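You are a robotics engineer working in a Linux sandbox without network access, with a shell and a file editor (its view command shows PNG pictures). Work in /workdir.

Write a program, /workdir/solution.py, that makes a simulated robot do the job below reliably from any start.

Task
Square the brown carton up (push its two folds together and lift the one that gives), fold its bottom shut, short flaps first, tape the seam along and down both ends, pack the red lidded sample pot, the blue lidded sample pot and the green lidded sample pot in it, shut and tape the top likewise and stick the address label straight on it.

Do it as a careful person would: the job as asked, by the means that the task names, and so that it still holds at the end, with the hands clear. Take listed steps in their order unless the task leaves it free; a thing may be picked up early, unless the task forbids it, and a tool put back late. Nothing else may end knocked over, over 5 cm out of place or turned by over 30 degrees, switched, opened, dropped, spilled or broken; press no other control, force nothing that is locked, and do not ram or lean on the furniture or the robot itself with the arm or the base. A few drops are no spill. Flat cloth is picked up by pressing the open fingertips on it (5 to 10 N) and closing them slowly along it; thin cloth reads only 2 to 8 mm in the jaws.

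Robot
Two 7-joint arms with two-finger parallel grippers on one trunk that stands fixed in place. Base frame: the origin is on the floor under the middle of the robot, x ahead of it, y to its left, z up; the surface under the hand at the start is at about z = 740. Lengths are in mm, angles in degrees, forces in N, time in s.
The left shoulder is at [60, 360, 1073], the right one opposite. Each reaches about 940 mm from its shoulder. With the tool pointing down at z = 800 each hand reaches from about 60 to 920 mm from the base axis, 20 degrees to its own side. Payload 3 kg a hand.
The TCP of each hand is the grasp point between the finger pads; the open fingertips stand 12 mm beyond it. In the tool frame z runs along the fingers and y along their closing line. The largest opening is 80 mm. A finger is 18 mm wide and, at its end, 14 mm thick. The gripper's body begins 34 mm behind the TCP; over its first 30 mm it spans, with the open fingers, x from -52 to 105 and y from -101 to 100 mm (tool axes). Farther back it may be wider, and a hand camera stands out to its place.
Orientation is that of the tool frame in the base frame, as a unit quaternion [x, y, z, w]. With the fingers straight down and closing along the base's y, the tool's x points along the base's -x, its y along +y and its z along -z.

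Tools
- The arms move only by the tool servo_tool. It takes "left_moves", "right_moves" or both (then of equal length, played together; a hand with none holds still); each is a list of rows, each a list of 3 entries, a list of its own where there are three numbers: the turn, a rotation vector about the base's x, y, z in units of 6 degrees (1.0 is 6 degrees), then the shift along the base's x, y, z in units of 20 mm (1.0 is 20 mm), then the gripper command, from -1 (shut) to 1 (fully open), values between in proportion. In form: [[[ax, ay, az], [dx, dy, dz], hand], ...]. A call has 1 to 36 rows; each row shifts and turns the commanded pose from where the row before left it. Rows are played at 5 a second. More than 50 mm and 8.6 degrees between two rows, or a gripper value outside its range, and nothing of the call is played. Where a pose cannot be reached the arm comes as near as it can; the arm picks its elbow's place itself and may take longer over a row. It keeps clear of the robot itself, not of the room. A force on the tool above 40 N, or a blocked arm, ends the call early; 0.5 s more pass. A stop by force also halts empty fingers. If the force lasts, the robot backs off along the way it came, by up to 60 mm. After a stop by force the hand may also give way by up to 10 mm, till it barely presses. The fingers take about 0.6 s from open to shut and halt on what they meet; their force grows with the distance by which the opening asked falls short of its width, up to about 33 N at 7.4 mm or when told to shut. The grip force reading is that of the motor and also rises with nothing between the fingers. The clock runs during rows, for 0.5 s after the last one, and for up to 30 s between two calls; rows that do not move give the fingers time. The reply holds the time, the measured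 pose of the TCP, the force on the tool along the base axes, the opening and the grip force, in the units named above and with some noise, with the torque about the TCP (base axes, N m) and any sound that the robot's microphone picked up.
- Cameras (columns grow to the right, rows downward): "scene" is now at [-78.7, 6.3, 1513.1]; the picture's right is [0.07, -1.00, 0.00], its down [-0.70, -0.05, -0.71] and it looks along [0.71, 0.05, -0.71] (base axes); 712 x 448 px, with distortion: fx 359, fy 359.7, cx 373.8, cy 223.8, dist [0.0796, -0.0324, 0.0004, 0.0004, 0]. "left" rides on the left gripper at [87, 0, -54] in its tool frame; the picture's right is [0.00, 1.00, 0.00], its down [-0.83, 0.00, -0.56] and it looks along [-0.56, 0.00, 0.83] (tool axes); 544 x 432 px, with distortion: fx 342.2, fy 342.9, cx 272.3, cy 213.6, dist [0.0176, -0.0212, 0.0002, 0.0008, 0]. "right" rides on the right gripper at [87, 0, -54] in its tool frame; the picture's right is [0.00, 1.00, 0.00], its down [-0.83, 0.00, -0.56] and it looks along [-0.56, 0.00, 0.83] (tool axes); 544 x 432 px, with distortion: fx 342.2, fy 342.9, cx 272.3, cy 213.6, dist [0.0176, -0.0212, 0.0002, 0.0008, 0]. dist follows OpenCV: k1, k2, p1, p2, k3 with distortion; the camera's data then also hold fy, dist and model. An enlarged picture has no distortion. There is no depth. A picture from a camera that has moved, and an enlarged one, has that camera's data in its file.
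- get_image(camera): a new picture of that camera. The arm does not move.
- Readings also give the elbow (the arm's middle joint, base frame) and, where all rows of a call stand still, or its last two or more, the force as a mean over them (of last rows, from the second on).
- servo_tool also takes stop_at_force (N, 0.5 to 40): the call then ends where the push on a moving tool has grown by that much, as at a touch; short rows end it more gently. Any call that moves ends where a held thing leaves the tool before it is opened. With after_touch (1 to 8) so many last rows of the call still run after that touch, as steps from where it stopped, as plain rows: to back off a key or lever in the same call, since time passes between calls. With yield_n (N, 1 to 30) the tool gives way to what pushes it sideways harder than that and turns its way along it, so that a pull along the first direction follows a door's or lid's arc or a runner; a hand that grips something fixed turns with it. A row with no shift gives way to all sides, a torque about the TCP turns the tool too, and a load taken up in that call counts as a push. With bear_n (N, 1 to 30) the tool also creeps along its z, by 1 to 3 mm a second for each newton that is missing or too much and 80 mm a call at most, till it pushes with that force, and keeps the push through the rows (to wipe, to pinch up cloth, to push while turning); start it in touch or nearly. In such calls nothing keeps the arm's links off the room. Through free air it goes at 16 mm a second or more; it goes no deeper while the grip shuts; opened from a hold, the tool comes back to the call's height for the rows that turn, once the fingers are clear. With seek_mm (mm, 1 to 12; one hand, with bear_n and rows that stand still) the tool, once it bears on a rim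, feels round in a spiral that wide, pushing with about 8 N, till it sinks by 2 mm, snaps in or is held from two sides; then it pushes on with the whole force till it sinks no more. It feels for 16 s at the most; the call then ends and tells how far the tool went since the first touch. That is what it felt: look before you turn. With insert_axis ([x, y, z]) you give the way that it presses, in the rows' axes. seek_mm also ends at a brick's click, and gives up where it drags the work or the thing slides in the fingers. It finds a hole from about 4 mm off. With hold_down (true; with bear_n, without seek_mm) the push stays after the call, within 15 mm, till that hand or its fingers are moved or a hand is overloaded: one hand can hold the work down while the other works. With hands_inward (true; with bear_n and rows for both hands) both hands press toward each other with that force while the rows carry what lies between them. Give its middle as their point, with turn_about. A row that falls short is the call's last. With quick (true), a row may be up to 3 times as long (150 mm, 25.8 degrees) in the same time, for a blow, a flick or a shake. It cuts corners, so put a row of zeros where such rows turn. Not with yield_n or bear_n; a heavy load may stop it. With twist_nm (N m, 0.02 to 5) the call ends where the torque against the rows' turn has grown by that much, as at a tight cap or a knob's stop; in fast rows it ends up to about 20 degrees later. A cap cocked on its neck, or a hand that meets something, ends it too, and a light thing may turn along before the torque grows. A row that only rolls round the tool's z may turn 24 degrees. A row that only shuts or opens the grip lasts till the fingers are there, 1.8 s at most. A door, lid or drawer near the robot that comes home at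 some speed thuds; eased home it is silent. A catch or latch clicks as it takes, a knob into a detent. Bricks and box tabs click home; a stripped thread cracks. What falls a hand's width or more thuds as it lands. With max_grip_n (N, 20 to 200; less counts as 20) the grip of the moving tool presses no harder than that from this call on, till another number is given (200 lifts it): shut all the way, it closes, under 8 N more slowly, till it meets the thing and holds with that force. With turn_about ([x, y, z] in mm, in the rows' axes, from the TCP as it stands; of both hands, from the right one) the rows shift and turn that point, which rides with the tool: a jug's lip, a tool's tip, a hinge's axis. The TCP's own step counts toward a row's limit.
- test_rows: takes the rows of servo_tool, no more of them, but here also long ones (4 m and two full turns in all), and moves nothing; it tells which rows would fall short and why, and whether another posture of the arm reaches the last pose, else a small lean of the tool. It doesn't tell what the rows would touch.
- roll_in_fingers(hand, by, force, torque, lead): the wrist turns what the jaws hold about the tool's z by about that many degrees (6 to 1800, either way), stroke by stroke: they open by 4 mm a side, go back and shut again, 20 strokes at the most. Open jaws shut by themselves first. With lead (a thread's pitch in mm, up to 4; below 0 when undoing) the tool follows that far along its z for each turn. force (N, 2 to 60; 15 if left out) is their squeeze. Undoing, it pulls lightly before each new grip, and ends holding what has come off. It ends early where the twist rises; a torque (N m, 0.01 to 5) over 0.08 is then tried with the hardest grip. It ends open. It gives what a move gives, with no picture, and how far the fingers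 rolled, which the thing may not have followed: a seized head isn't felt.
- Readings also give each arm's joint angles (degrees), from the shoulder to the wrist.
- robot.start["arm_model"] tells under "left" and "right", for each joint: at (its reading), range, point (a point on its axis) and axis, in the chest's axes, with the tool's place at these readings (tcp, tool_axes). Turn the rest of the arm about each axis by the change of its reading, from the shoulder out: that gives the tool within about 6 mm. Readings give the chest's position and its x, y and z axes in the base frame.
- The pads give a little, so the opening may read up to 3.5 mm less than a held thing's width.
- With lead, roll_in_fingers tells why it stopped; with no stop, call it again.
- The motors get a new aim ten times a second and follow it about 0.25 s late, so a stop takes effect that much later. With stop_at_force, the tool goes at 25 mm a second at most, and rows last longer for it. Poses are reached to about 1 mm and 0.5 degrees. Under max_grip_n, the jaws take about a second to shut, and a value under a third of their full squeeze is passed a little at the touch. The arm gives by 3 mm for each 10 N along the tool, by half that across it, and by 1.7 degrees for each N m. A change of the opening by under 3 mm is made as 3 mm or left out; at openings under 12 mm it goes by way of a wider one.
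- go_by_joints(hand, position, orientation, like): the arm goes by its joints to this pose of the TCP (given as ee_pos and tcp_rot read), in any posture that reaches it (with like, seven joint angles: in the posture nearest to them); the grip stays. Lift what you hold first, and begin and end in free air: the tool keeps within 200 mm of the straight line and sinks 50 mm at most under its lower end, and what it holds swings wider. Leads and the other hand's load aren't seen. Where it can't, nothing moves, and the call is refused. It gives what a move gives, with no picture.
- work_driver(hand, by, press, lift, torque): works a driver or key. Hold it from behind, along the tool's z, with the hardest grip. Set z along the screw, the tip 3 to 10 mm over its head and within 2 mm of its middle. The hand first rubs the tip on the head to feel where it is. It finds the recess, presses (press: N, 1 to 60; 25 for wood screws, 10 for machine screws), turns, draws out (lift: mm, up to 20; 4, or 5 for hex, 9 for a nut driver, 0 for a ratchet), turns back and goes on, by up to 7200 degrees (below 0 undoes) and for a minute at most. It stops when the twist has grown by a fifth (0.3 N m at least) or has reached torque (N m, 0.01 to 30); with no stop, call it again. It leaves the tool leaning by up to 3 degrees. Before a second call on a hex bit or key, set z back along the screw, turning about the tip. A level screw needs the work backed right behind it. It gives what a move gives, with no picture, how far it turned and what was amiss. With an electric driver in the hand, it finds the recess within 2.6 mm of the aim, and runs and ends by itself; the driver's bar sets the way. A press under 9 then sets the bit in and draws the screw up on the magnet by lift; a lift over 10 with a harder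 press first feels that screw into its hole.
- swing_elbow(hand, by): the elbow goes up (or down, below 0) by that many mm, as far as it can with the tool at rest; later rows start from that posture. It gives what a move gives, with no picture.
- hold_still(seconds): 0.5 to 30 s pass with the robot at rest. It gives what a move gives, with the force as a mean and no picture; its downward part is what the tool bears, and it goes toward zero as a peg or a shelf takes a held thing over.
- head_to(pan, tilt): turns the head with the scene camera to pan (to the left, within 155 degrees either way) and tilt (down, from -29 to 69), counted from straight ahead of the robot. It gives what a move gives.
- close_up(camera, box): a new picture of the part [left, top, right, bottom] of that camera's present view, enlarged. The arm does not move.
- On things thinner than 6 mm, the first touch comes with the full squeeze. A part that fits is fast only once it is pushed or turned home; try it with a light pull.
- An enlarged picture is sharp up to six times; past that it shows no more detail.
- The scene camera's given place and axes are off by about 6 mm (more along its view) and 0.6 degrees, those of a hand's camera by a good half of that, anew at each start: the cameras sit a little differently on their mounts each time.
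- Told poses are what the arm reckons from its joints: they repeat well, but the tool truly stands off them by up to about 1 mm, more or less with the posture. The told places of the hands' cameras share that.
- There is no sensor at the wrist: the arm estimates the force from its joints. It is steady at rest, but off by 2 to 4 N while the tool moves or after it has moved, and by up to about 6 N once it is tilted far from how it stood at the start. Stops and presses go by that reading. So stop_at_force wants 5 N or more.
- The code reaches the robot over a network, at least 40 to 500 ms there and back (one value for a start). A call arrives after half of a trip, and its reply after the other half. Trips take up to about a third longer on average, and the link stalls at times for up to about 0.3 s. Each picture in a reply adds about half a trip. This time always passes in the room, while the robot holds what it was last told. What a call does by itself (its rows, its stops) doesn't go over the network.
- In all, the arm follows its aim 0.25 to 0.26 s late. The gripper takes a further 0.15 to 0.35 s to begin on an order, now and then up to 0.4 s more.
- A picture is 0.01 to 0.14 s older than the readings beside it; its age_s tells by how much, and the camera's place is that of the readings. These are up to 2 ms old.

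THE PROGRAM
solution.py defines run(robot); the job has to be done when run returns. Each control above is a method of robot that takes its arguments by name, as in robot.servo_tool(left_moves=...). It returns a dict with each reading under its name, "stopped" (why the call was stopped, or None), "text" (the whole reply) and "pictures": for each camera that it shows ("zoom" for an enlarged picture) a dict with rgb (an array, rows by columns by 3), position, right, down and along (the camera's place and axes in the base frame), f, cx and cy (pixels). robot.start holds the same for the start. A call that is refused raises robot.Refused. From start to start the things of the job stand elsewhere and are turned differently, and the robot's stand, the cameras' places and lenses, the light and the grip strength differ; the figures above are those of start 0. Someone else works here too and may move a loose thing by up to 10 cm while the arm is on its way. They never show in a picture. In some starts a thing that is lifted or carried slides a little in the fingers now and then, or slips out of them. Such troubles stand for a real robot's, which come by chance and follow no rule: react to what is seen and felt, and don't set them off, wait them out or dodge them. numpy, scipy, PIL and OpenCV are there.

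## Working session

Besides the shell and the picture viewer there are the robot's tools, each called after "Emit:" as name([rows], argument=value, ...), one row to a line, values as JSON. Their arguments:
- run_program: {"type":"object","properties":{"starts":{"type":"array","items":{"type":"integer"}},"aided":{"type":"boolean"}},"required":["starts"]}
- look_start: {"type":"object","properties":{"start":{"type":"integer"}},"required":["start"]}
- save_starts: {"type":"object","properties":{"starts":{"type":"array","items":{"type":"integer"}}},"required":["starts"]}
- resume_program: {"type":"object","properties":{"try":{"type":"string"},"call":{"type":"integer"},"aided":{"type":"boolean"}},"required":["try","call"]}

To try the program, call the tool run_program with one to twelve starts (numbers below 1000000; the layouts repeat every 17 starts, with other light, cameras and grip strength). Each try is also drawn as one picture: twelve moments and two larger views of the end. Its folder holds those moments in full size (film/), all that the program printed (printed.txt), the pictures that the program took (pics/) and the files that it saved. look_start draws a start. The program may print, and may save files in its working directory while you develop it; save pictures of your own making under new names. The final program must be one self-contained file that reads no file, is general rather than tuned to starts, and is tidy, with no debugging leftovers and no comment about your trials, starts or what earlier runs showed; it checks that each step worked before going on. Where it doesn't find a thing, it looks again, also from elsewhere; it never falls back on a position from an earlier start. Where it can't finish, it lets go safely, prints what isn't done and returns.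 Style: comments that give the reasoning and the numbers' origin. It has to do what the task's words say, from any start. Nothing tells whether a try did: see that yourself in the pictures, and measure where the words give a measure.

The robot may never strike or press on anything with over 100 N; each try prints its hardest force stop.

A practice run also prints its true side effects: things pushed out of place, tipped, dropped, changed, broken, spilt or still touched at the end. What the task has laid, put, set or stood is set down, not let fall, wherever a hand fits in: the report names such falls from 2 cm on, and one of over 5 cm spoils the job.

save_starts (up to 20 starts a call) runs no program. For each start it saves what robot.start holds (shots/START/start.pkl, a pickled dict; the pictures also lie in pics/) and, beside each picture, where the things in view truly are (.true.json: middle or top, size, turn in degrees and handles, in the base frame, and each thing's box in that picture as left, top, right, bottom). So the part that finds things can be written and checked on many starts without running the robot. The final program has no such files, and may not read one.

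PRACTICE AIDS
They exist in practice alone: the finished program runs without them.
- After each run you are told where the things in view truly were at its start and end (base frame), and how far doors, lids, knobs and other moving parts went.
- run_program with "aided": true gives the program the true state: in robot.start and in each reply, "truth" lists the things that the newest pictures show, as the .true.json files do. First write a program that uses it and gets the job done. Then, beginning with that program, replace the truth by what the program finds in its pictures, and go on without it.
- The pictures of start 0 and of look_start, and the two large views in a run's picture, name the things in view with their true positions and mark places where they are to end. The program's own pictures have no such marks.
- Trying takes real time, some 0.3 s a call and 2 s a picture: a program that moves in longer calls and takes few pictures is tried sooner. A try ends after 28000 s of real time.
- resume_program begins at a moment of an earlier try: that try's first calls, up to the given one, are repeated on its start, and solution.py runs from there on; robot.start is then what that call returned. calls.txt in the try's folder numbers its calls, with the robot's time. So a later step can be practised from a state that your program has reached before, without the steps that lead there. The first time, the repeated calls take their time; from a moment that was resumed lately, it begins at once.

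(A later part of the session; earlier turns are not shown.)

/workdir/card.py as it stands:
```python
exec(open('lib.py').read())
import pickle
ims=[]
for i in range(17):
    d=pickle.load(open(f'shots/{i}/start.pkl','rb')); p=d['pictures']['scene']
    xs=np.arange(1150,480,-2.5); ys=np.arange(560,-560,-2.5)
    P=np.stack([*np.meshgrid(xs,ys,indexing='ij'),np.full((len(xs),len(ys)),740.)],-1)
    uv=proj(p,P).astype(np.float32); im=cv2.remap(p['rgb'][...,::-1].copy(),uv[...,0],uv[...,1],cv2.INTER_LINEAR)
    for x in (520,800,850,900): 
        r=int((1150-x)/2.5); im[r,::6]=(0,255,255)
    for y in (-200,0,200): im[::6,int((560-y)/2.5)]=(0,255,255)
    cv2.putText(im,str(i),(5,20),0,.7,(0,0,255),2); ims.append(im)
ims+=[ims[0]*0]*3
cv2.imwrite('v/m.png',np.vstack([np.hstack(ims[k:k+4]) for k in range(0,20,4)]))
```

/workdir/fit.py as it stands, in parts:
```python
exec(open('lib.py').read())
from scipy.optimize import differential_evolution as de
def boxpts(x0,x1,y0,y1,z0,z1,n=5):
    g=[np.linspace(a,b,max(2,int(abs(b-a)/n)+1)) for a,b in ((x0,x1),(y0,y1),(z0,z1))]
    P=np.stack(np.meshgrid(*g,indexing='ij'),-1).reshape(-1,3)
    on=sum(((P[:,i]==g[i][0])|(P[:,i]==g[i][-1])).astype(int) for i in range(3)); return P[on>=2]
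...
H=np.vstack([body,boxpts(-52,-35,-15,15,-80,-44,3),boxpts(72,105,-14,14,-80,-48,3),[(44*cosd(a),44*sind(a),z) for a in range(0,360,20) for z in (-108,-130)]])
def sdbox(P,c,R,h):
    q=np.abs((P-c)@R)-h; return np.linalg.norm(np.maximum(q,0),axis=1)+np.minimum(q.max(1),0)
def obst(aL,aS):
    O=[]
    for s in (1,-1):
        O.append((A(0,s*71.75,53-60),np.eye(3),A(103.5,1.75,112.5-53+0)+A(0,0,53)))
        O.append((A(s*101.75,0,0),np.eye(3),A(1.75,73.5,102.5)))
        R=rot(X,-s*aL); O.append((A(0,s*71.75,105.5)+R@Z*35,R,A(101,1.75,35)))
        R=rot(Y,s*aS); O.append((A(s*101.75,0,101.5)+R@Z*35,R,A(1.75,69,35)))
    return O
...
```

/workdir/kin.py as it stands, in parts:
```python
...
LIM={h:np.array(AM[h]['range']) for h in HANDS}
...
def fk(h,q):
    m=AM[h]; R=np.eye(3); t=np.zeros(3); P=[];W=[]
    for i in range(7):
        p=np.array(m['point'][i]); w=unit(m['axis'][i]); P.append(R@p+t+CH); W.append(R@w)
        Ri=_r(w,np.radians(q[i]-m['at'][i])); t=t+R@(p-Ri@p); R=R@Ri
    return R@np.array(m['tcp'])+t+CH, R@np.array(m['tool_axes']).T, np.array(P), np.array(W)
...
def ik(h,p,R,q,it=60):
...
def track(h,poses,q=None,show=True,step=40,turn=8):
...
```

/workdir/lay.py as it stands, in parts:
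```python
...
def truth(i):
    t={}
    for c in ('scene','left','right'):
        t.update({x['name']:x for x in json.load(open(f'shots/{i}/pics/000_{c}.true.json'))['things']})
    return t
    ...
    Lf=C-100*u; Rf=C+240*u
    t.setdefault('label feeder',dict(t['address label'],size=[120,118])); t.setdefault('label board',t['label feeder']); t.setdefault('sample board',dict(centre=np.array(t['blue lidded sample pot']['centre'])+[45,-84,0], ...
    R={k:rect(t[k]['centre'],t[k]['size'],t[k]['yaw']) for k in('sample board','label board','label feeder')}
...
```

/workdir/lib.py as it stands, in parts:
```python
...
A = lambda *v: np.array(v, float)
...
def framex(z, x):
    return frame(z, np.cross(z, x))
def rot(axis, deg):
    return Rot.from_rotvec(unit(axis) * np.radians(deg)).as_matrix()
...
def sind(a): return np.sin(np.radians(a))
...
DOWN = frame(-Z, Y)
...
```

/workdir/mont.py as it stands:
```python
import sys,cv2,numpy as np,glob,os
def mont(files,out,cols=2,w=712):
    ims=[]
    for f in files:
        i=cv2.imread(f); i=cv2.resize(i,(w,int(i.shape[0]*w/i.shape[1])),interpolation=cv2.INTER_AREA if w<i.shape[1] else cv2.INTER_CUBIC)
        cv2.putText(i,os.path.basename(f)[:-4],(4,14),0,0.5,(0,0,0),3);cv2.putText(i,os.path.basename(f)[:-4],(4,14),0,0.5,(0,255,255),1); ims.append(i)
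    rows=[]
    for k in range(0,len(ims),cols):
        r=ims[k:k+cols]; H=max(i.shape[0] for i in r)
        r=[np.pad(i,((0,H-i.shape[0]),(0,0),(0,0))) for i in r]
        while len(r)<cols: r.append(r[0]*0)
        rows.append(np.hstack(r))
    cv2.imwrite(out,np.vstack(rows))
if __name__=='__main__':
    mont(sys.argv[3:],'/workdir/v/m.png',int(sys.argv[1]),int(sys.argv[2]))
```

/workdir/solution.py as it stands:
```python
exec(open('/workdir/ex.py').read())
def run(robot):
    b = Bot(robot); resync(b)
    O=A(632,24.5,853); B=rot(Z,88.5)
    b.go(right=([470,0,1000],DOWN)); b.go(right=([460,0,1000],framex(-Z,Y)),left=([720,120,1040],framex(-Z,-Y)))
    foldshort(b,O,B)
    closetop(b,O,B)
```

```bash
cd /workdir; for r in 035 039 040; do echo "== $r"; sed -n '3,$p' runs/${r}_*/solution.py | cut -c1-260; cat runs/${r}_*/printed.txt | cut -c1-190 | tail -14; done; python3 card.py
```

```text
== 035
    b = Bot(robot); b.snap('',(630,20,880)); O,yaw=box2(b,0); print(O,yaw)
    shortflaps(b,O,rot(Z,yaw)); O,yaw=box2(b,0); print(O,yaw)
    turn(b,O,yaw,A(625,30,O[2]),90); b.go(right=([600,-250,1100],DOWN,80)); b.snap('',(630,20,880)); O,yaw=box2(b,90); print(O,yaw)
    longflaps2(b,O,rot(Z,yaw)); b.go(right=([600,-300,1020],DOWN,80)); b.snap('',(630,20,880)); O,yaw=box2(b,90); print(O,yaw)
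    holdboth(b,O,rot(Z,yaw)); print(box2(b,90),b.cmd['left'])
    b.T['red tape gun']=GUN2; g=Gun(b); g.take()
  [] bbf=-0 bw=92.8 fbf=-0.1 lbf=91.3 lw=87.2 rbf=91.4 ([623.0, -42.0, 866.0], 0.0, 90)
[626.  30. 922.] 90.0
pre t117 L p[626.9 134.7 974.3] d[0.9 1.  0.5] F[-2.   3.1 -0.1] g60.2 R p[624.  -74.1 974.1] d[-2.  -0.4  0.3] F[-1.3  1.8 -0.1] g60.2
90 t122 L p[628.   57.6 941.9] d[2.  2.5 2.8] F[-1.1  5.5  6.5] g59.8 R p[625.6   3.3 942. ] d[-0.4 -1.6  2.9] F[ 0.6 -2.6  3. ] g60.2
  [] bbf=86.2 btf=1.3 bw=92.8 fbf=85.8 ftf=0.3 lbf=91.2 lw=87.2 rbf=91.3 rtf=-0 rw=87.2 ([624.0, -41.0, 866.0], 0.0, 90)
  [rel] bbf=42.2 btf=1.2 bw=92.8 fbf=42.2 ftf=0.4 lbf=91.2 ltf=0 lw=87.2 rbf=91.3 rw=87.2 ([623.0, -42.0, 866.0], 0.0, 90)
  [] bbf=42.2 btf=1.2 bw=92.8 fbf=42.2 lbf=91.2 ltf=0 lw=87.2 rbf=91.3 rtf=-0 rw=87.2 ([623.0, -42.0, 866.0], 0.0, 90)
[626.  30. 922.] 90.0
hold t134 L p[558.1  29.7 938.3] d[ 0.6 -0.3  7.2] F[-2.6  0.  16.9] g49.0
  [] bbf=90.4 btf=1.1 bw=92.8 fbf=90.4 ftf=1.8 lbf=91.2 ltf=0 lw=87.2 rbf=91.3 rtf=-0 rw=87.2 ([623.0, -46.0, 866.0], 1.0, 90)
(array([625.5,  26. , 922. ]), 91.0) (array([557.5,  30. , 931.1]), array([[-0.9,  0. ,  0.5],
       [ 0. ,  1. , -0. ],
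       [-0.5,  0. , -0.9]]))
gun t142 R p[ 641.5 -360.9  925.3] d[-2.4  0.5  0.3] F[-0.9  0.1 -5.2] g21.8
== 039
    b = Bot(robot); b.T['red tape gun']=GUN2
    b.cmd['left']=(b.pos('left')-Z*6.4,b.R('left'))
    g=Gun(b)
    O=A(625.5,26,922); B=rot(Z,91)
    b.cmd['right']=g.pose(O+B@A(0,95,9.5+1.75),10,B@Y,Z)
    def J(): print(b.last['right_joint angles'])
    def M(y,z,psi,pic=False,step=4):
        r=taperun(b,g,O,B,[(y,z,psi)],step); gunlog(b,g,O,B,str((y,z,psi))+heard(r),pic)
    M(100,11,0); M(112,13,0); M(122,6,20); M(124,-10,50); M(117,-14,52);M(115,-14,52); M(113,-14,52); M(113,-30,52); M(111,-30,52); M(111,-45,52); M(109,-45,52); M(109,-62,52); J()
    for p in (47,43,40,37,34): M(112,-62,p)
    M(130,-55,35); M(150,-10,20);  M(140,50,0,step=20); J()
    b.go(right=(b.cmd['right'][0]+A(50,-120,0),)); b.snap('',O,220)
(111, -45, 52)heard: rip t209 hand:[-12.2 113.4 -54.1] F[ 4.4  4.8 -6. ] g22.1 L[-2.9  0.4 13.2]
(109, -45, 52) t210 hand:[-12.4 112.5 -53.8] F[ 3.4  6.  -5.9] g22.4 L[-2.5  0.2 12.9]
(109, -62, 52) t211 hand:[-12.5 112.  -71.9] F[ 2.9  4.4 -3.9] g22.4 L[-2.6  0.3 13.1]
[-52.0, 84.1, 83.2, 161.7, 1.3, -29.7, 38.2]
(112, -62, 47) t213 hand:[-12.8 111.5 -68.9] F[ 4.3  4.3 -7. ] g22.4 L[-3.   1.1 13.7]
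(112, -62, 43) t214 hand:[-12.6 115.  -68.4] F[ 4.8  8.8 -3.8] g22.4 L[-1.2  0.4 12.8]
(112, -62, 40) t215 hand:[-13.  116.5 -67.9] F[ 4.8 10.4 -2.8] g22.4 L[ 1.6  0.1 12.8]
(112, -62, 37) t216 hand:[-12.7 117.7 -67.6] F[ 4.6 11.  -2.1] g22.4 L[ 3.1  0.2 12.3]
(112, -62, 34) t218 hand:[-12.1 119.7 -66.1] F[ 3.8 14.1  1.7] g22.4 L[ 4.   0.4 12.2]
(130, -55, 35) t219 hand:[-13.7 130.6 -61.3] F[ 2.9  0.2 -6.4] g21.8 L[ 2.1  1.3 12.6]
(150, -10, 20) t223 hand:[-13.8 148.9 -15.6] F[ 4.2  2.2 -7.7] g21.8 L[ 0.9  1.3 13.5]
(140, 50, 0)heard: snap t225 hand:[-14.8 139.5  46.9] F[ 2.6  1.6 -6.9] g21.8 L[ 0.8  1.1 13.1]
[-59.4, 53.3, 102.4, 131.6, 33.6, 19.3, 87.6]
  [] bbf=90.4 btf=1.5 bw=92.7 fbf=90.2 lbf=91.1 ltf=0 lw=87.3 rbf=91.3 rw=87.3 ([631.0, -44.0, 866.0], 3.0, 90)
== 040
    b = Bot(robot); b.T['red tape gun']=GUN2
    g=Gun(b)
    O=A(625.5,26,922); B=rot(Z,91)
    b.cmd['right']=g.pose(O+B@A(0,109,-62+1.75),52,B@Y,Z)
    def J(): print(b.last['right_joint angles'])
    def M(y,z,psi,pic=False,step=4):
        r=taperun(b,g,O,B,[(y,z,psi)],step); gunlog(b,g,O,B,str((y,z,psi))+heard(r),pic)
    M(112,-72,52); M(114,-82,52); M(116,-88,52);
    for p in (47,43,40,37,34): M(117,-88,p)
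    M(130,-55,35); M(150,-10,20);  M(140,50,0,step=20); J()
    b.go(right=(b.cmd['right'][0]+A(50,-120,0),)); b.snap('',O,220)
(112, -72, 52) t212 hand:[-12.8 112.  -79.6] F[ 3.9  3.2 -5.1] g22.4 L[-2.8  0.5 13.1]
(114, -82, 52) t214 hand:[-13.4 112.9 -88.6] F[ 4.6  1.5 -6. ] g22.4 L[-3.   0.2 13.2]
(116, -88, 52) t215 hand:[-13.1 115.3 -94.8] F[ 3.8  1.1 -5.8] g22.4 L[-2.9  0.2 13.2]
(117, -88, 47) t216 hand:[-13.  120.1 -95. ] F[ 4.1  6.9 -5.5] g22.4 L[ 0.1 -0.2 12.4]
(117, -88, 43) t218 hand:[-12.6 121.4 -93.5] F[ 3.9  8.9 -4. ] g22.1 L[ 2.2  0.3 11.9]
(117, -88, 40) t219 hand:[-10.7 123.6 -93.2] F[ 1.4 15.8  0.4] g22.1 L[ 3.7  1.3 11. ]
(117, -88, 37) t220 hand:[-11.7 121.9 -92.1] F[ 1.6 13.6  0.1] g22.1 L[ 5.2  2.8 10.3]
(117, -88, 34) t221 hand:[-11.6 121.2 -91.3] F[ 2.8 13.7  2.5] g22.1 L[ 4.2  4.6 11.7]
(130, -55, 35) t223 hand:[-13.  129.  -60.5] F[ 3.8  1.1 -7.9] g22.1 L[ 2.7  4.1 11.8]
(150, -10, 20) t228 hand:[-14.4 149.5 -15.2] F[ 3.2  1.9 -6.4] g22.1 L[ 1.9  3.6 12.4]
(140, 50, 0)heard: snap t229 hand:[-14.1 139.8  46.3] F[ 3.1  2.1 -7. ] g21.8 L[ 1.7  3.7 12.6]
[-59.2, 53.7, 102.2, 131.6, 33.3, 19.2, 87.7]
  [] bbf=90.4 btf=-0.9 bw=92.7 fbf=90.2 lbf=91.1 ltf=0 lw=87.3 rbf=91.3 rw=87.3 ([656.0, -33.0, 866.0], 11.0, 90)
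```

View /workdir/v/m.png

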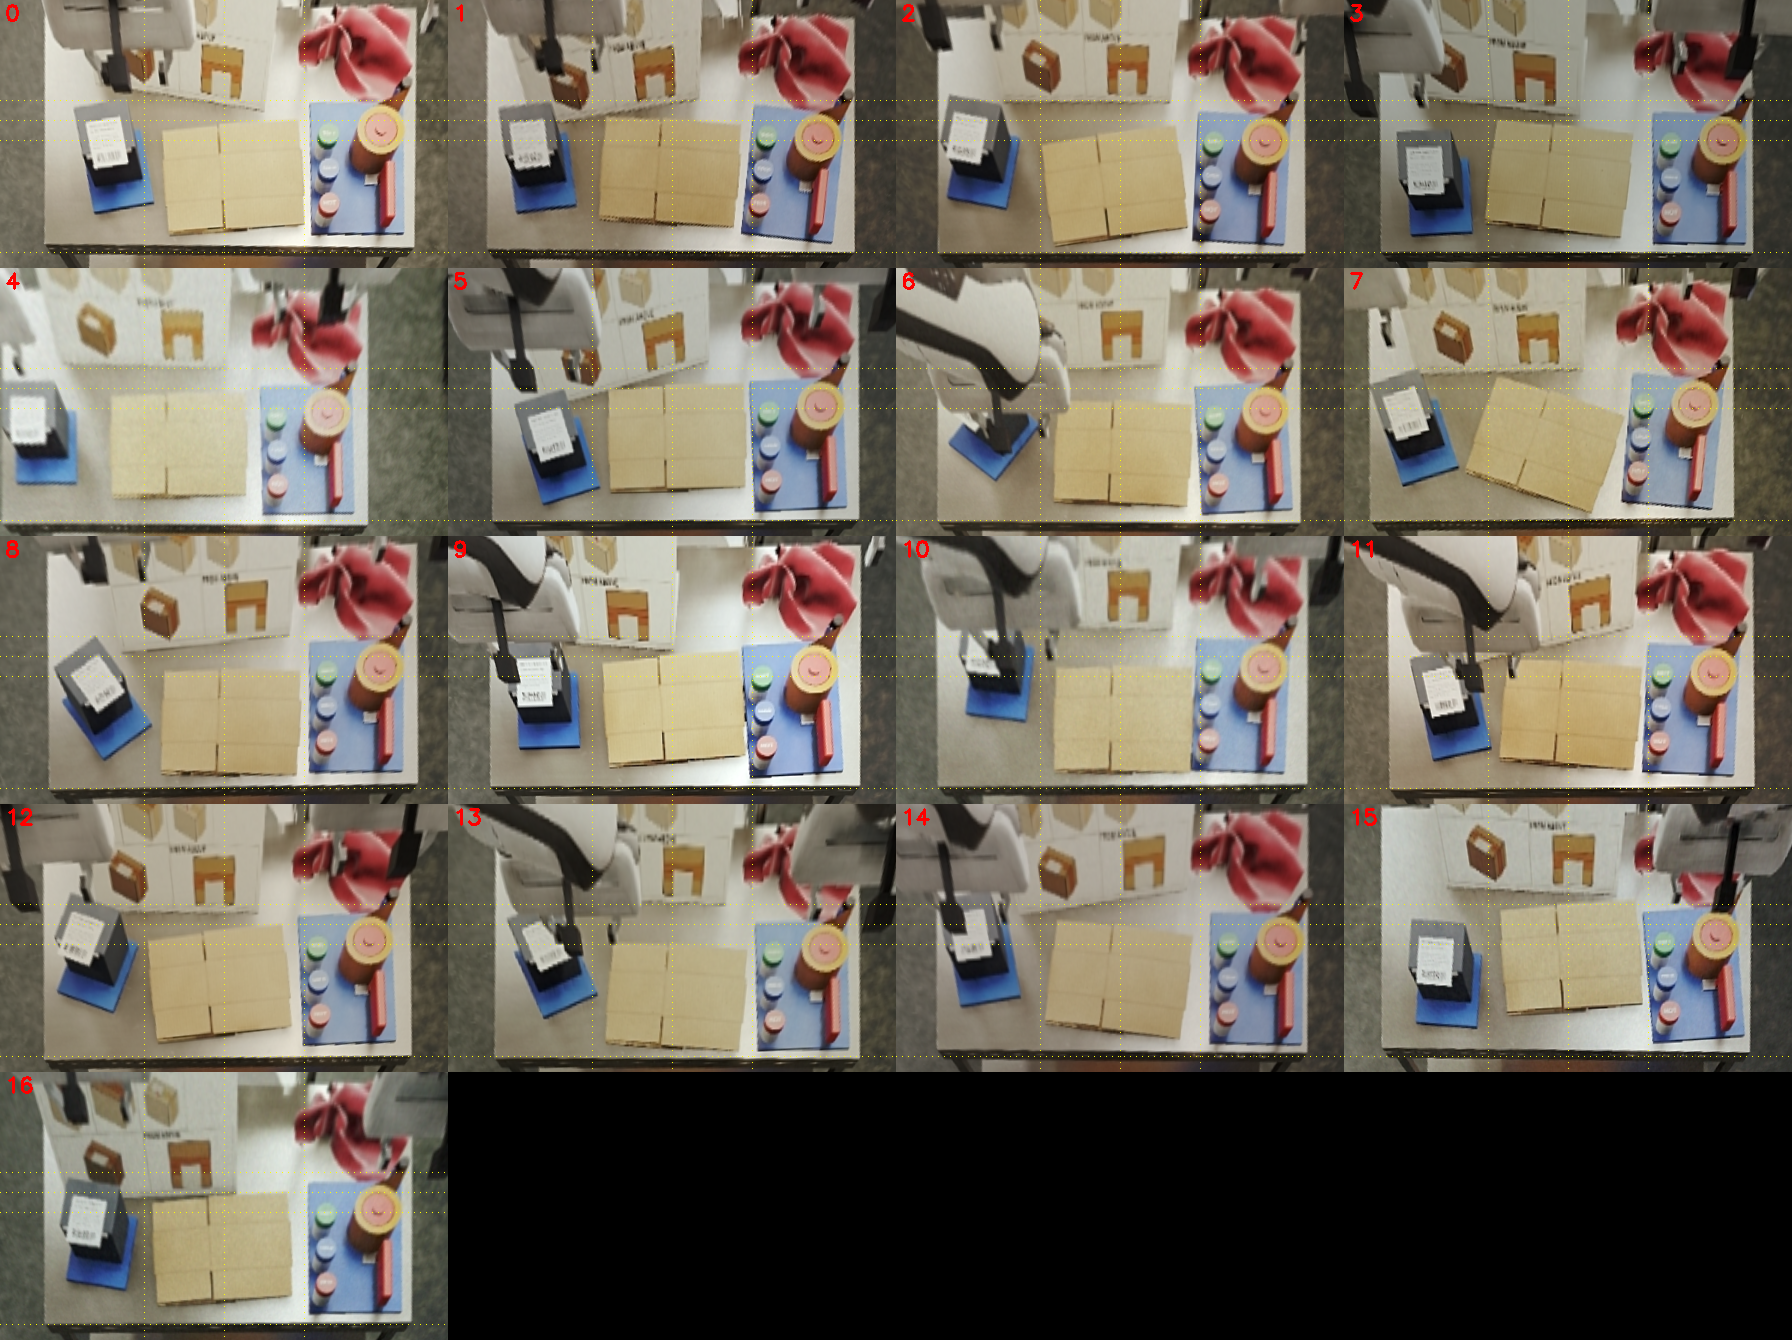

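```bash
cd /workdir; cat > tik.py <<'E'
exec(open('kin.py').read())
import itertools,sys
def gpose(O,yaw,y,z,psi,beta,at,flip):
    B=rot(Z,yaw); t=B@Y; Rg=rot(Y,-beta)@DOWN@rot(Z,180*flip); roller=A(234.8-at,-33.1,2)
    w=np.cross(Z,t); G=rot(w,psi)@np.column_stack([-Z,-t,w]); return (O+B@A(0,y,z)-G@roller,G@Rg)
rng=np.random.default_rng(0); lo,hi=LIM['right'].T
seeds=[A(-59,53,102,131,33,19,87),A(-40,40,70,110,40,40,87),A(0,30,20,100,70,60,100),A(-70,80,90,100,0,10,87)]
def run(O,yaw,beta,flip,p0):
    path=[(-110,-55,p0),(-110,5,p0),(0,10,-10),(100,10,0),(122,6,20),(124,-10,50),(109,-62,52),(150,-10,20),(140,50,0)]
    best=None
    for s in seeds[::1]:
        q=s-A(0,0,0,0,0,0,180*flip); q,e,ea=ik('right',*gpose(O,yaw,*path[2],beta,58,flip),q,80)
        if e>1: continue
        Q=[];w=0
        for k in (1,0,1,2,3,4,5,6,7,8):
            q,e,ea=ik('right',*gpose(O,yaw,*path[k],beta,58,flip),q,40); w=max(w,e,ea); Q.append(q)
        Q=np.array(Q); m=np.minimum(Q-lo,hi-Q).min(0); sc=m.min()-10*w
        if best is None or sc>best[0]: best=(sc,w,m,Q)
        if sc>12: break
    return best
if __name__=='__main__':
  for yaw,beta,flip in ((90,0,0),(75,0,0),(105,0,0),(90,15,0),(90,0,1),(90,20,1),(75,20,1),(90,40,1)):
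    out=[]
    for O in (A(605,-30,924),A(605,90,924),A(605,-30,855),A(605,90,855)):
        b=run(O,yaw,beta,flip,-22); out.append('err%.0f m%.0f(j%d)'%(b[1],b[2].min(),b[2].argmin()+1) if b else None)
    print(yaw,beta,flip,out,flush=True)
E
time python3 tik.py
```

```text
90 0 0 ['err0 m14(j4)', 'err0 m25(j7)', 'err0 m16(j4)', 'err0 m18(j2)']
75 0 0 ['err0 m18(j4)', 'err0 m11(j5)', 'err0 m18(j4)', 'err0 m10(j5)']
105 0 0 ['err1071 m1(j1)', 'err54 m8(j7)', 'err1358 m1(j1)', 'err57 m5(j2)']
90 15 0 ['err0 m12(j4)', 'err1502 m1(j1)', 'err0 m12(j4)', 'err1473 m1(j1)']
90 0 1 ['err1 m1(j7)', 'err1 m1(j7)', 'err9 m1(j7)', 'err2 m1(j7)']
90 20 1 ['err0 m5(j7)', 'err1215 m1(j1)', 'err11 m1(j7)', 'err1279 m1(j1)']
75 20 1 ['err5 m1(j5)', 'err14 m1(j5)', 'err20 m1(j5)', 'err30 m1(j5)']
90 40 1 ['err27 m12(j4)', 'err58 m11(j5)', 'err17 m2(j5)', 'err747 m1(j2)']
real	0m11.112s
user	0m11.138s
sys	0m0.076s
```

```bash
cd /workdir; ls runs/00[1-4]*/pics | head -60; ls v | head -30
```

```text
runs/002_start0/pics:
000_left.json
000_left.png
000_right.json
000_right.png
000_scene.json
000_scene.png
002_scene.json
002_scene.png
003_zoom.json
003_zoom.png
004_zoom.json
004_zoom.png
005_zoom.json
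005_zoom.png
006_zoom.json
006_zoom.png
008_left.json
008_left.png
010_zoom.json
010_zoom.png

runs/003_start0/pics:
000_left.json
000_left.png
000_right.json
000_right.png
000_scene.json
000_scene.png
002_zoom.json
002_zoom.png
003_zoom.json
003_zoom.png
004_zoom.json
004_zoom.png
005_zoom.json
005_zoom.png
006_zoom.json
006_zoom.png
007_zoom.json
007_zoom.png
010_right.json
010_right.png
011_zoom.json
011_zoom.png
013_right.json
013_right.png
014_zoom.json
014_zoom.png
017_right.json
017_right.png
018_zoom.json
018_zoom.png
022_right.json
022_right.png
023_zoom.json
023_zoom.png
025_right.json
025_right.png
026_zoom.json
m.png
m1.png
sc0.png
sc12.png
sc6.png
```

```bash
cd /workdir; python3 mont.py 3 620 runs/002_start0/pics/00[3-6]_zoom.png runs/002_start0/pics/008_left.png runs/002_start0/pics/010_zoom.png
```

```text
(no output)
```

View /workdir/v/m.png

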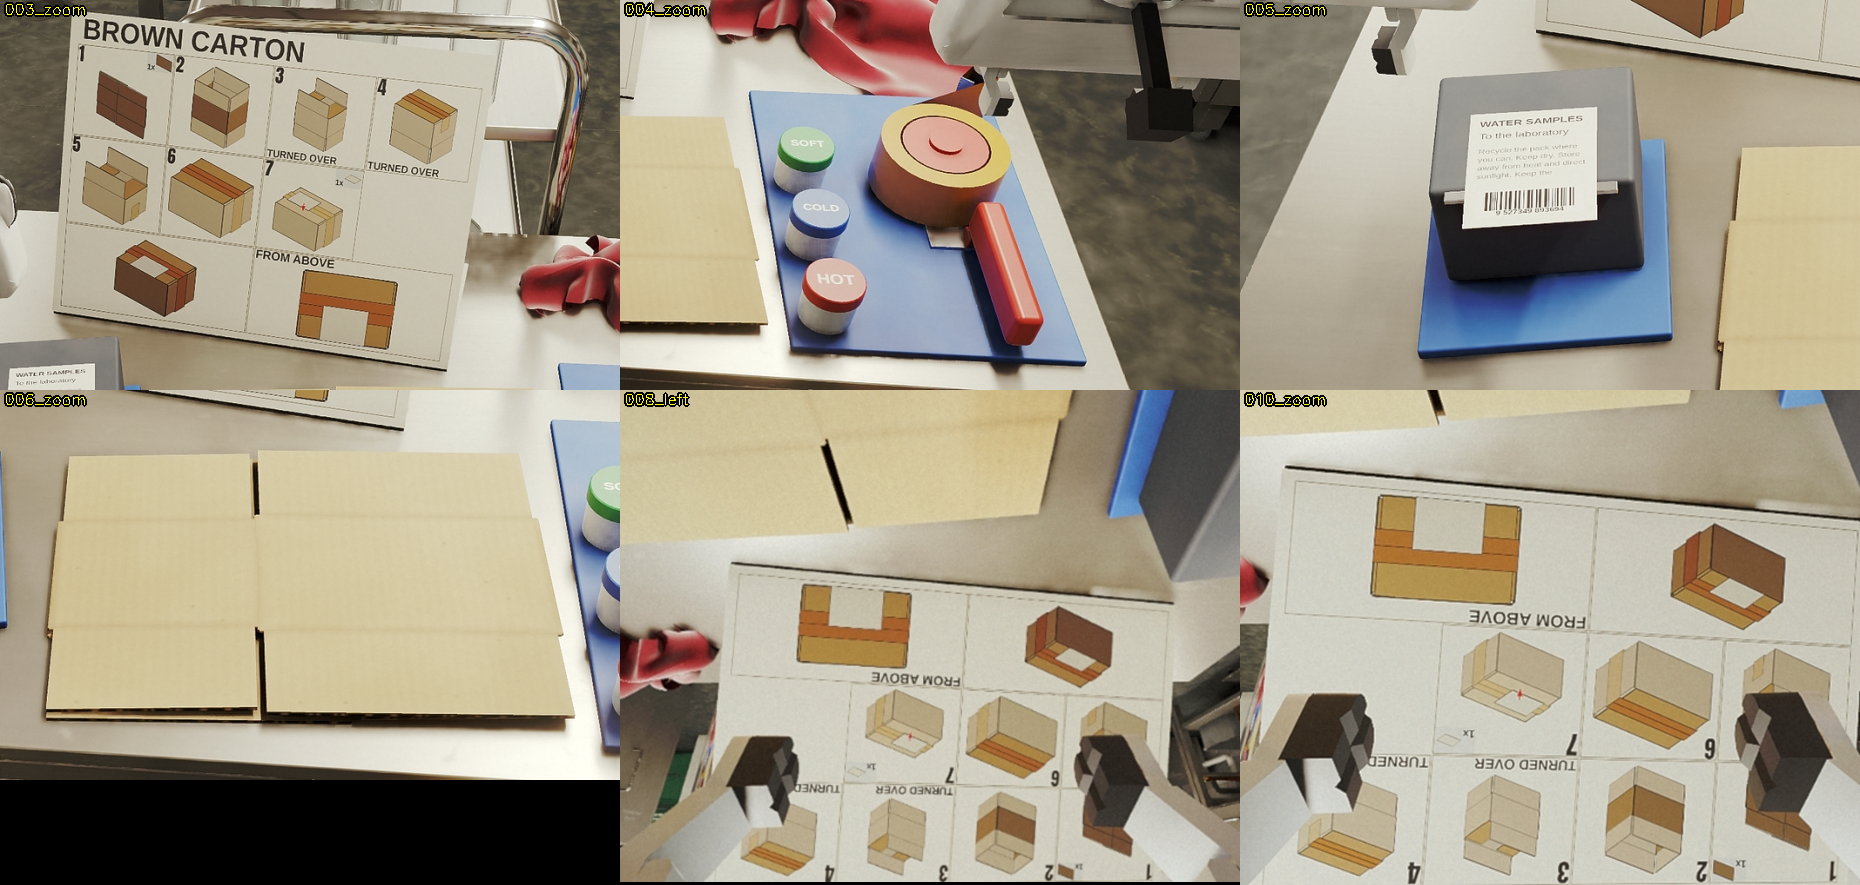

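```bash
cd /workdir; cat > room.py <<'E'
exec(open('fit.py').read().split("def obst")[0])
exec(open('lay.py').read().split("if __name__")[0].replace("exec(open('lib.py').read())",""))
from scipy.optimize import differential_evolution as de
Hs=H[::3]
def B(t,z0,z1): return (A(*t['centre'][:2],(z0+z1)/2),rot(Z,t['yaw']),A(t['size'][0]/2,t['size'][1]/2,(z1-z0)/2))
for i in range(17):
    T=truth(i)
    if 'label board' not in T or 'label feeder' not in T: continue
    L=T.get('address label')
    obs=[B(T['label board'],700,748),B(T['sample board'],700,748),B(T['label feeder'],700,823)]+[B(T[c+' lidded sample pot'],700,791.5) for c in('red','blue','green')]+([B(L,820,826)] if L else [])
    if L: print('   feeder rel',(rot(Z,-L['yaw'])@(A(*T['label feeder']['centre'])-L['centre']))[:2],'board rel',(rot(Z,-L['yaw'])@(A(*T['label board']['centre'])-L['centre']))[:2],end=' ')
    cart=boxpts(-101,241,-126,126,1,7,12)
    def cl(x,y,yaw,off=0,gap=50,ll=0,lr=0):
        R=rot(Z,yaw); u,a=R[:,0],R[:,1]; C=A(x,y,740); P=[C+cart@R.T]
        F=boxpts(-9,9,gap/2,gap/2+14,-4,12.5,6); F=np.vstack([F,F*A(1,-1,1),Hs])
        for s,d,l in ((-1,101,ll),(1,241,lr)):
            Rt=rot(a,-s*l)@framex(-Z,-u); P.append(C+u*s*(d+4+9)+a*off+Z*(1+9*sind(l))+(F-A(0,0,12.5))@Rt.T)
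        P=np.vstack(P); return min(sdbox(P,*o).min() for o in obs)
    out=[]
    for x,kw in ((612,{}),(590,{}),(590,dict(ll=15,lr=10)),(570,dict(ll=15,lr=10))):
        best=max((cl(x,y,yaw,**kw),y,yaw) for y in np.arange(40,230,4) for yaw in (-90,))
        b2=max((cl(x,y,yaw,**kw),y,yaw) for y in np.arange(best[1]-12,best[1]+13,3) for yaw in (-100,-95,-85,-80))
        out.append('%.0f@%d/%.0f@%d'%(best[0],best[1],b2[0],b2[2]))
    print(i,out,flush=True)
E
time python3 room.py
```

```text
   feeder rel [ 0.4 33.5] board rel [ 0.3 17.3] 0 ['-3@60/-3@-95', '-3@56/-3@-85', '-1@56/3@-80', '10@64/8@-85']
   feeder rel [ 0.1 33.2] board rel [ 0.1 17.1] 1 ['6@96/5@-85', '6@96/6@-95', '9@92/14@-80', '16@108/15@-85']
   feeder rel [-0.4 33.5] board rel [-0.3 17.3] 2 ['12@124/14@-95', '15@128/20@-100', '26@128/28@-95', '29@132/38@-100']
   feeder rel [-0.3 33.1] board rel [-0.1 17. ] 3 ['-17@40/-3@-85', '-2@104/-1@-80', '7@52/12@-80', '9@56/16@-80']
   feeder rel [-0.4 33. ] board rel [ 0.3 17. ] 4 ['14@212/16@-85', '19@216/17@-95', '26@212/26@-80', '27@212/30@-80']
   feeder rel [ 0.7 33.2] board rel [-0.1 16.8] 5 ['-5@56/-4@-85', '-4@60/-4@-95', '-1@60/-2@-100', '-2@64/3@-80']
   feeder rel [-0.2 32.8] board rel [-0.7 17.2] 6 ['10@96/12@-95', '18@104/21@-95', '24@96/29@-100', '30@100/39@-100']
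   feeder rel [ 0.1 32.6] board rel [ 0.2 16.8] 7 ['6@140/6@-85', '6@156/6@-80', '16@152/16@-85', '15@152/21@-100']
   feeder rel [-0.1 33. ] board rel [ 0.7 16.6] 8 ['6@80/3@-85', '6@80/6@-95', '11@76/13@-95', '10@76/15@-100']
   feeder rel [ 0.2 33. ] board rel [-0.4 17. ] 9 ['6@92/6@-85', '6@92/6@-95', '14@88/13@-85', '14@88/16@-85']
   feeder rel [-0.2 32.8] board rel [ 0.4 16.3] 11 ['-5@76/-3@-95', '-6@72/-4@-100', '-2@76/0@-80', '6@84/1@-85']
   feeder rel [ 0.5 32.3] board rel [ 0.2 16.2] 12 ['10@112/11@-95', '14@116/21@-100', '25@112/31@-100', '28@116/39@-100']Traceback (most recent call last):
  File "/workdir/room.py", line 10, in <module>
    obs=[B(T['label board'],700,748),B(T['sample board'],700,748),B(T['label feeder'],700,823)]+[B(T[c+' lidded sample pot'],700,791.5) for c in('red','blue','green')]+([B(L,820,826)] if L else [])
                                       ~^^^^^^^^^^^^^^^^
KeyError: 'sample board'

real	0m3.653s
user	0m3.685s
sys	0m0.060s
```

```bash
cd /workdir; python3 - <<'E'
s=open('room.py').read()
s=s[:s.index("    out=[]")].replace("if 'label board' not in T or","if 'sample board' not in T or 'label board' not in T or").replace("if L: print(","if 0: print(")
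s+='''    out=[]
    for x,kw in ((575,dict(ll=15,lr=10,gap=16)),(575,dict(ll=15,lr=10,gap=16,off=-28)),(590,dict(ll=15,lr=10,gap=16,off=-28)),(575,dict(ll=5,lr=5,gap=16,off=-28))):
        best=max((cl(x,y,yaw,**kw),y,yaw) for y in np.arange(40,230,3) for yaw in (-90,))
        b2=max((cl(x,y,yaw,**kw),y,yaw) for y in np.arange(best[1]-12,best[1]+13,2) for yaw in (-98,-94,-86,-82))
        out.append('%.0f@%d/%.0f@%d'%(best[0],best[1],b2[0],b2[2]))
    print(i,out,flush=True)
'''
open('room2.py','w').write(s)
E
python3 room2.py
```

```text
0 ['10@64/12@-94', '11@64/14@-94', '10@64/13@-94', '10@67/11@-94']
1 ['16@109/17@-94', '19@106/25@-94', '16@109/24@-98', '15@109/22@-94']
2 ['30@130/33@-98', '31@130/48@-98', '29@130/39@-98', '26@133/40@-98']
3 ['8@52/15@-82', '19@82/20@-82', '12@58/15@-86', '14@85/14@-86']
4 ['31@214/32@-86', '37@220/44@-98', '36@220/35@-98', '31@223/41@-98']
5 ['2@61/8@-86', '9@67/10@-94', '8@67/6@-86', '6@67/7@-94']
6 ['30@100/35@-98', '30@100/41@-98', '25@94/33@-98', '27@103/39@-98']
7 ['16@154/24@-98', '17@151/25@-98', '15@154/25@-98', '14@154/22@-98']
8 ['10@76/16@-98', '10@76/17@-98', '11@76/16@-98', '10@76/14@-98']
9 ['16@103/16@-86', '18@106/26@-98', '17@103/19@-94', '13@109/19@-98']
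11 ['4@85/7@-94', '4@85/8@-94', '4@85/8@-98', '4@85/6@-94']
12 ['27@115/37@-98', '28@115/43@-98', '25@112/38@-98', '24@121/40@-98']
14 ['38@103/40@-94', '38@103/50@-98', '38@103/46@-98', '35@106/47@-98']
15 ['5@52/15@-82', '17@73/19@-94', '16@73/16@-86', '11@76/14@-94']
16 ['24@97/25@-94', '25@100/35@-98', '24@97/27@-98', '20@100/32@-98']
```

```bash
cd /workdir; python3 - <<'E'
exec(open('kin.py').read())
for y in (-10,60,160):
  for az in (0,-25):
    R=rot(Z,az)@rot(Y,-58)@DOWN
    q=track('left',[([560,y+100,950],DOWN),([500,y,830],R),([545,y,757],R)],show=False)[-1]
    print(y,az,q.round(),np.minimum(q-LIM['left'][:,0],LIM['left'][:,1]-q).min().round(),np.linalg.norm(fk('left',q)[0]-A(545,y,757)).round(1),fk('left',q)[2][3].round())
print('label')
for (x,y,yaw) in ((590,302,3),(612,270,17),(690,345,-38),(645,437,1),(655,265,35),(560,0,0),(560,130,0)):
  for s in (1,-1):
    R=rot(Z,yaw)@rot(Y,-48)@framex(-Z,Y*s)
    q=track('left',[([600,y,1000],DOWN),([x-40,y,900],R),([x,y,825],R)],show=False)[-1]
    print(x,y,yaw,s,q.round(),np.minimum(q-LIM['left'][:,0],LIM['left'][:,1]-q).min().round(),np.linalg.norm(fk('left',q)[0]-A(x,y,825)).round(1))
E
```

```text
-10 0 [ -23.   82.   64.  125. -155.   86.  118.] 1.0 0.0 [ 382.  416. 1082.]
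-10 -25 [ 87.  72. -46. 128.   5. -32.  55.] 1.0 74.1 [ 136.   45. 1117.]
60 0 [ -34.   79.   62.  133. -159.   83.  118.] 1.0 0.0 [ 363.  479. 1094.]
60 -25 [ 74.  63. -37. 138.   4. -32.  41.] 1.0 121.6 [ 193.   73. 1157.]
160 0 [ -49.   73.   59.  141. -163.   74.  118.] 1.0 7.2 [ 319.  552. 1126.]
160 -25 [ 12.  49.   7. 149.  -4. -32.  -8.] 1.0 169.7 [ 343.  288. 1220.]
label
590 302 3 1 [ -31.   26.   34.  134. -154.   28.   58.] 10.0 0.0
590 302 3 -1 [ 94.  76. -68. 137. 149.  36.  15.] 15.0 0.0
612 270 17 1 [   9.   24.    2.  129. -130.   27.   62.] 34.0 0.0
612 270 17 -1 [ 41.  39. -18. 138.  39. -32.  98.] 1.0 21.1
690 345 -38 1 [ -54.   56.   43.  122.  -50.  -13. -110.] 20.0 0.0
690 345 -38 -1 [ -1.  32.   1. 117. 108.  29. -48.] 56.0 0.0
645 437 1 1 [ -83.   70.   65.  126. -146.   32.   -7.] 18.0 0.0
645 437 1 -1 [ 39.  37. -43. 125. 149.  27. -41.] 15.0 0.0
655 265 35 1 [  14.   29.   -1.  121. -101.   34.   50.] 53.0 0.0
655 265 35 -1 [ 85.  75. -60. 121.  83.   9. 100.] 19.0 0.0
560 0 0 1 [  39.   30.   -1.  119. -110.   29.   51.] 54.0 0.0
560 0 0 -1 [ 82.  50. -31. 119.  70. -21.  84.] 12.0 0.0
560 130 0 1 [  23.   23.    3.  131. -133.   27.   63.] 31.0 0.0
560 130 0 -1 [ 55.  38. -17. 140.  36. -32.  99.] 1.0 28.9
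```

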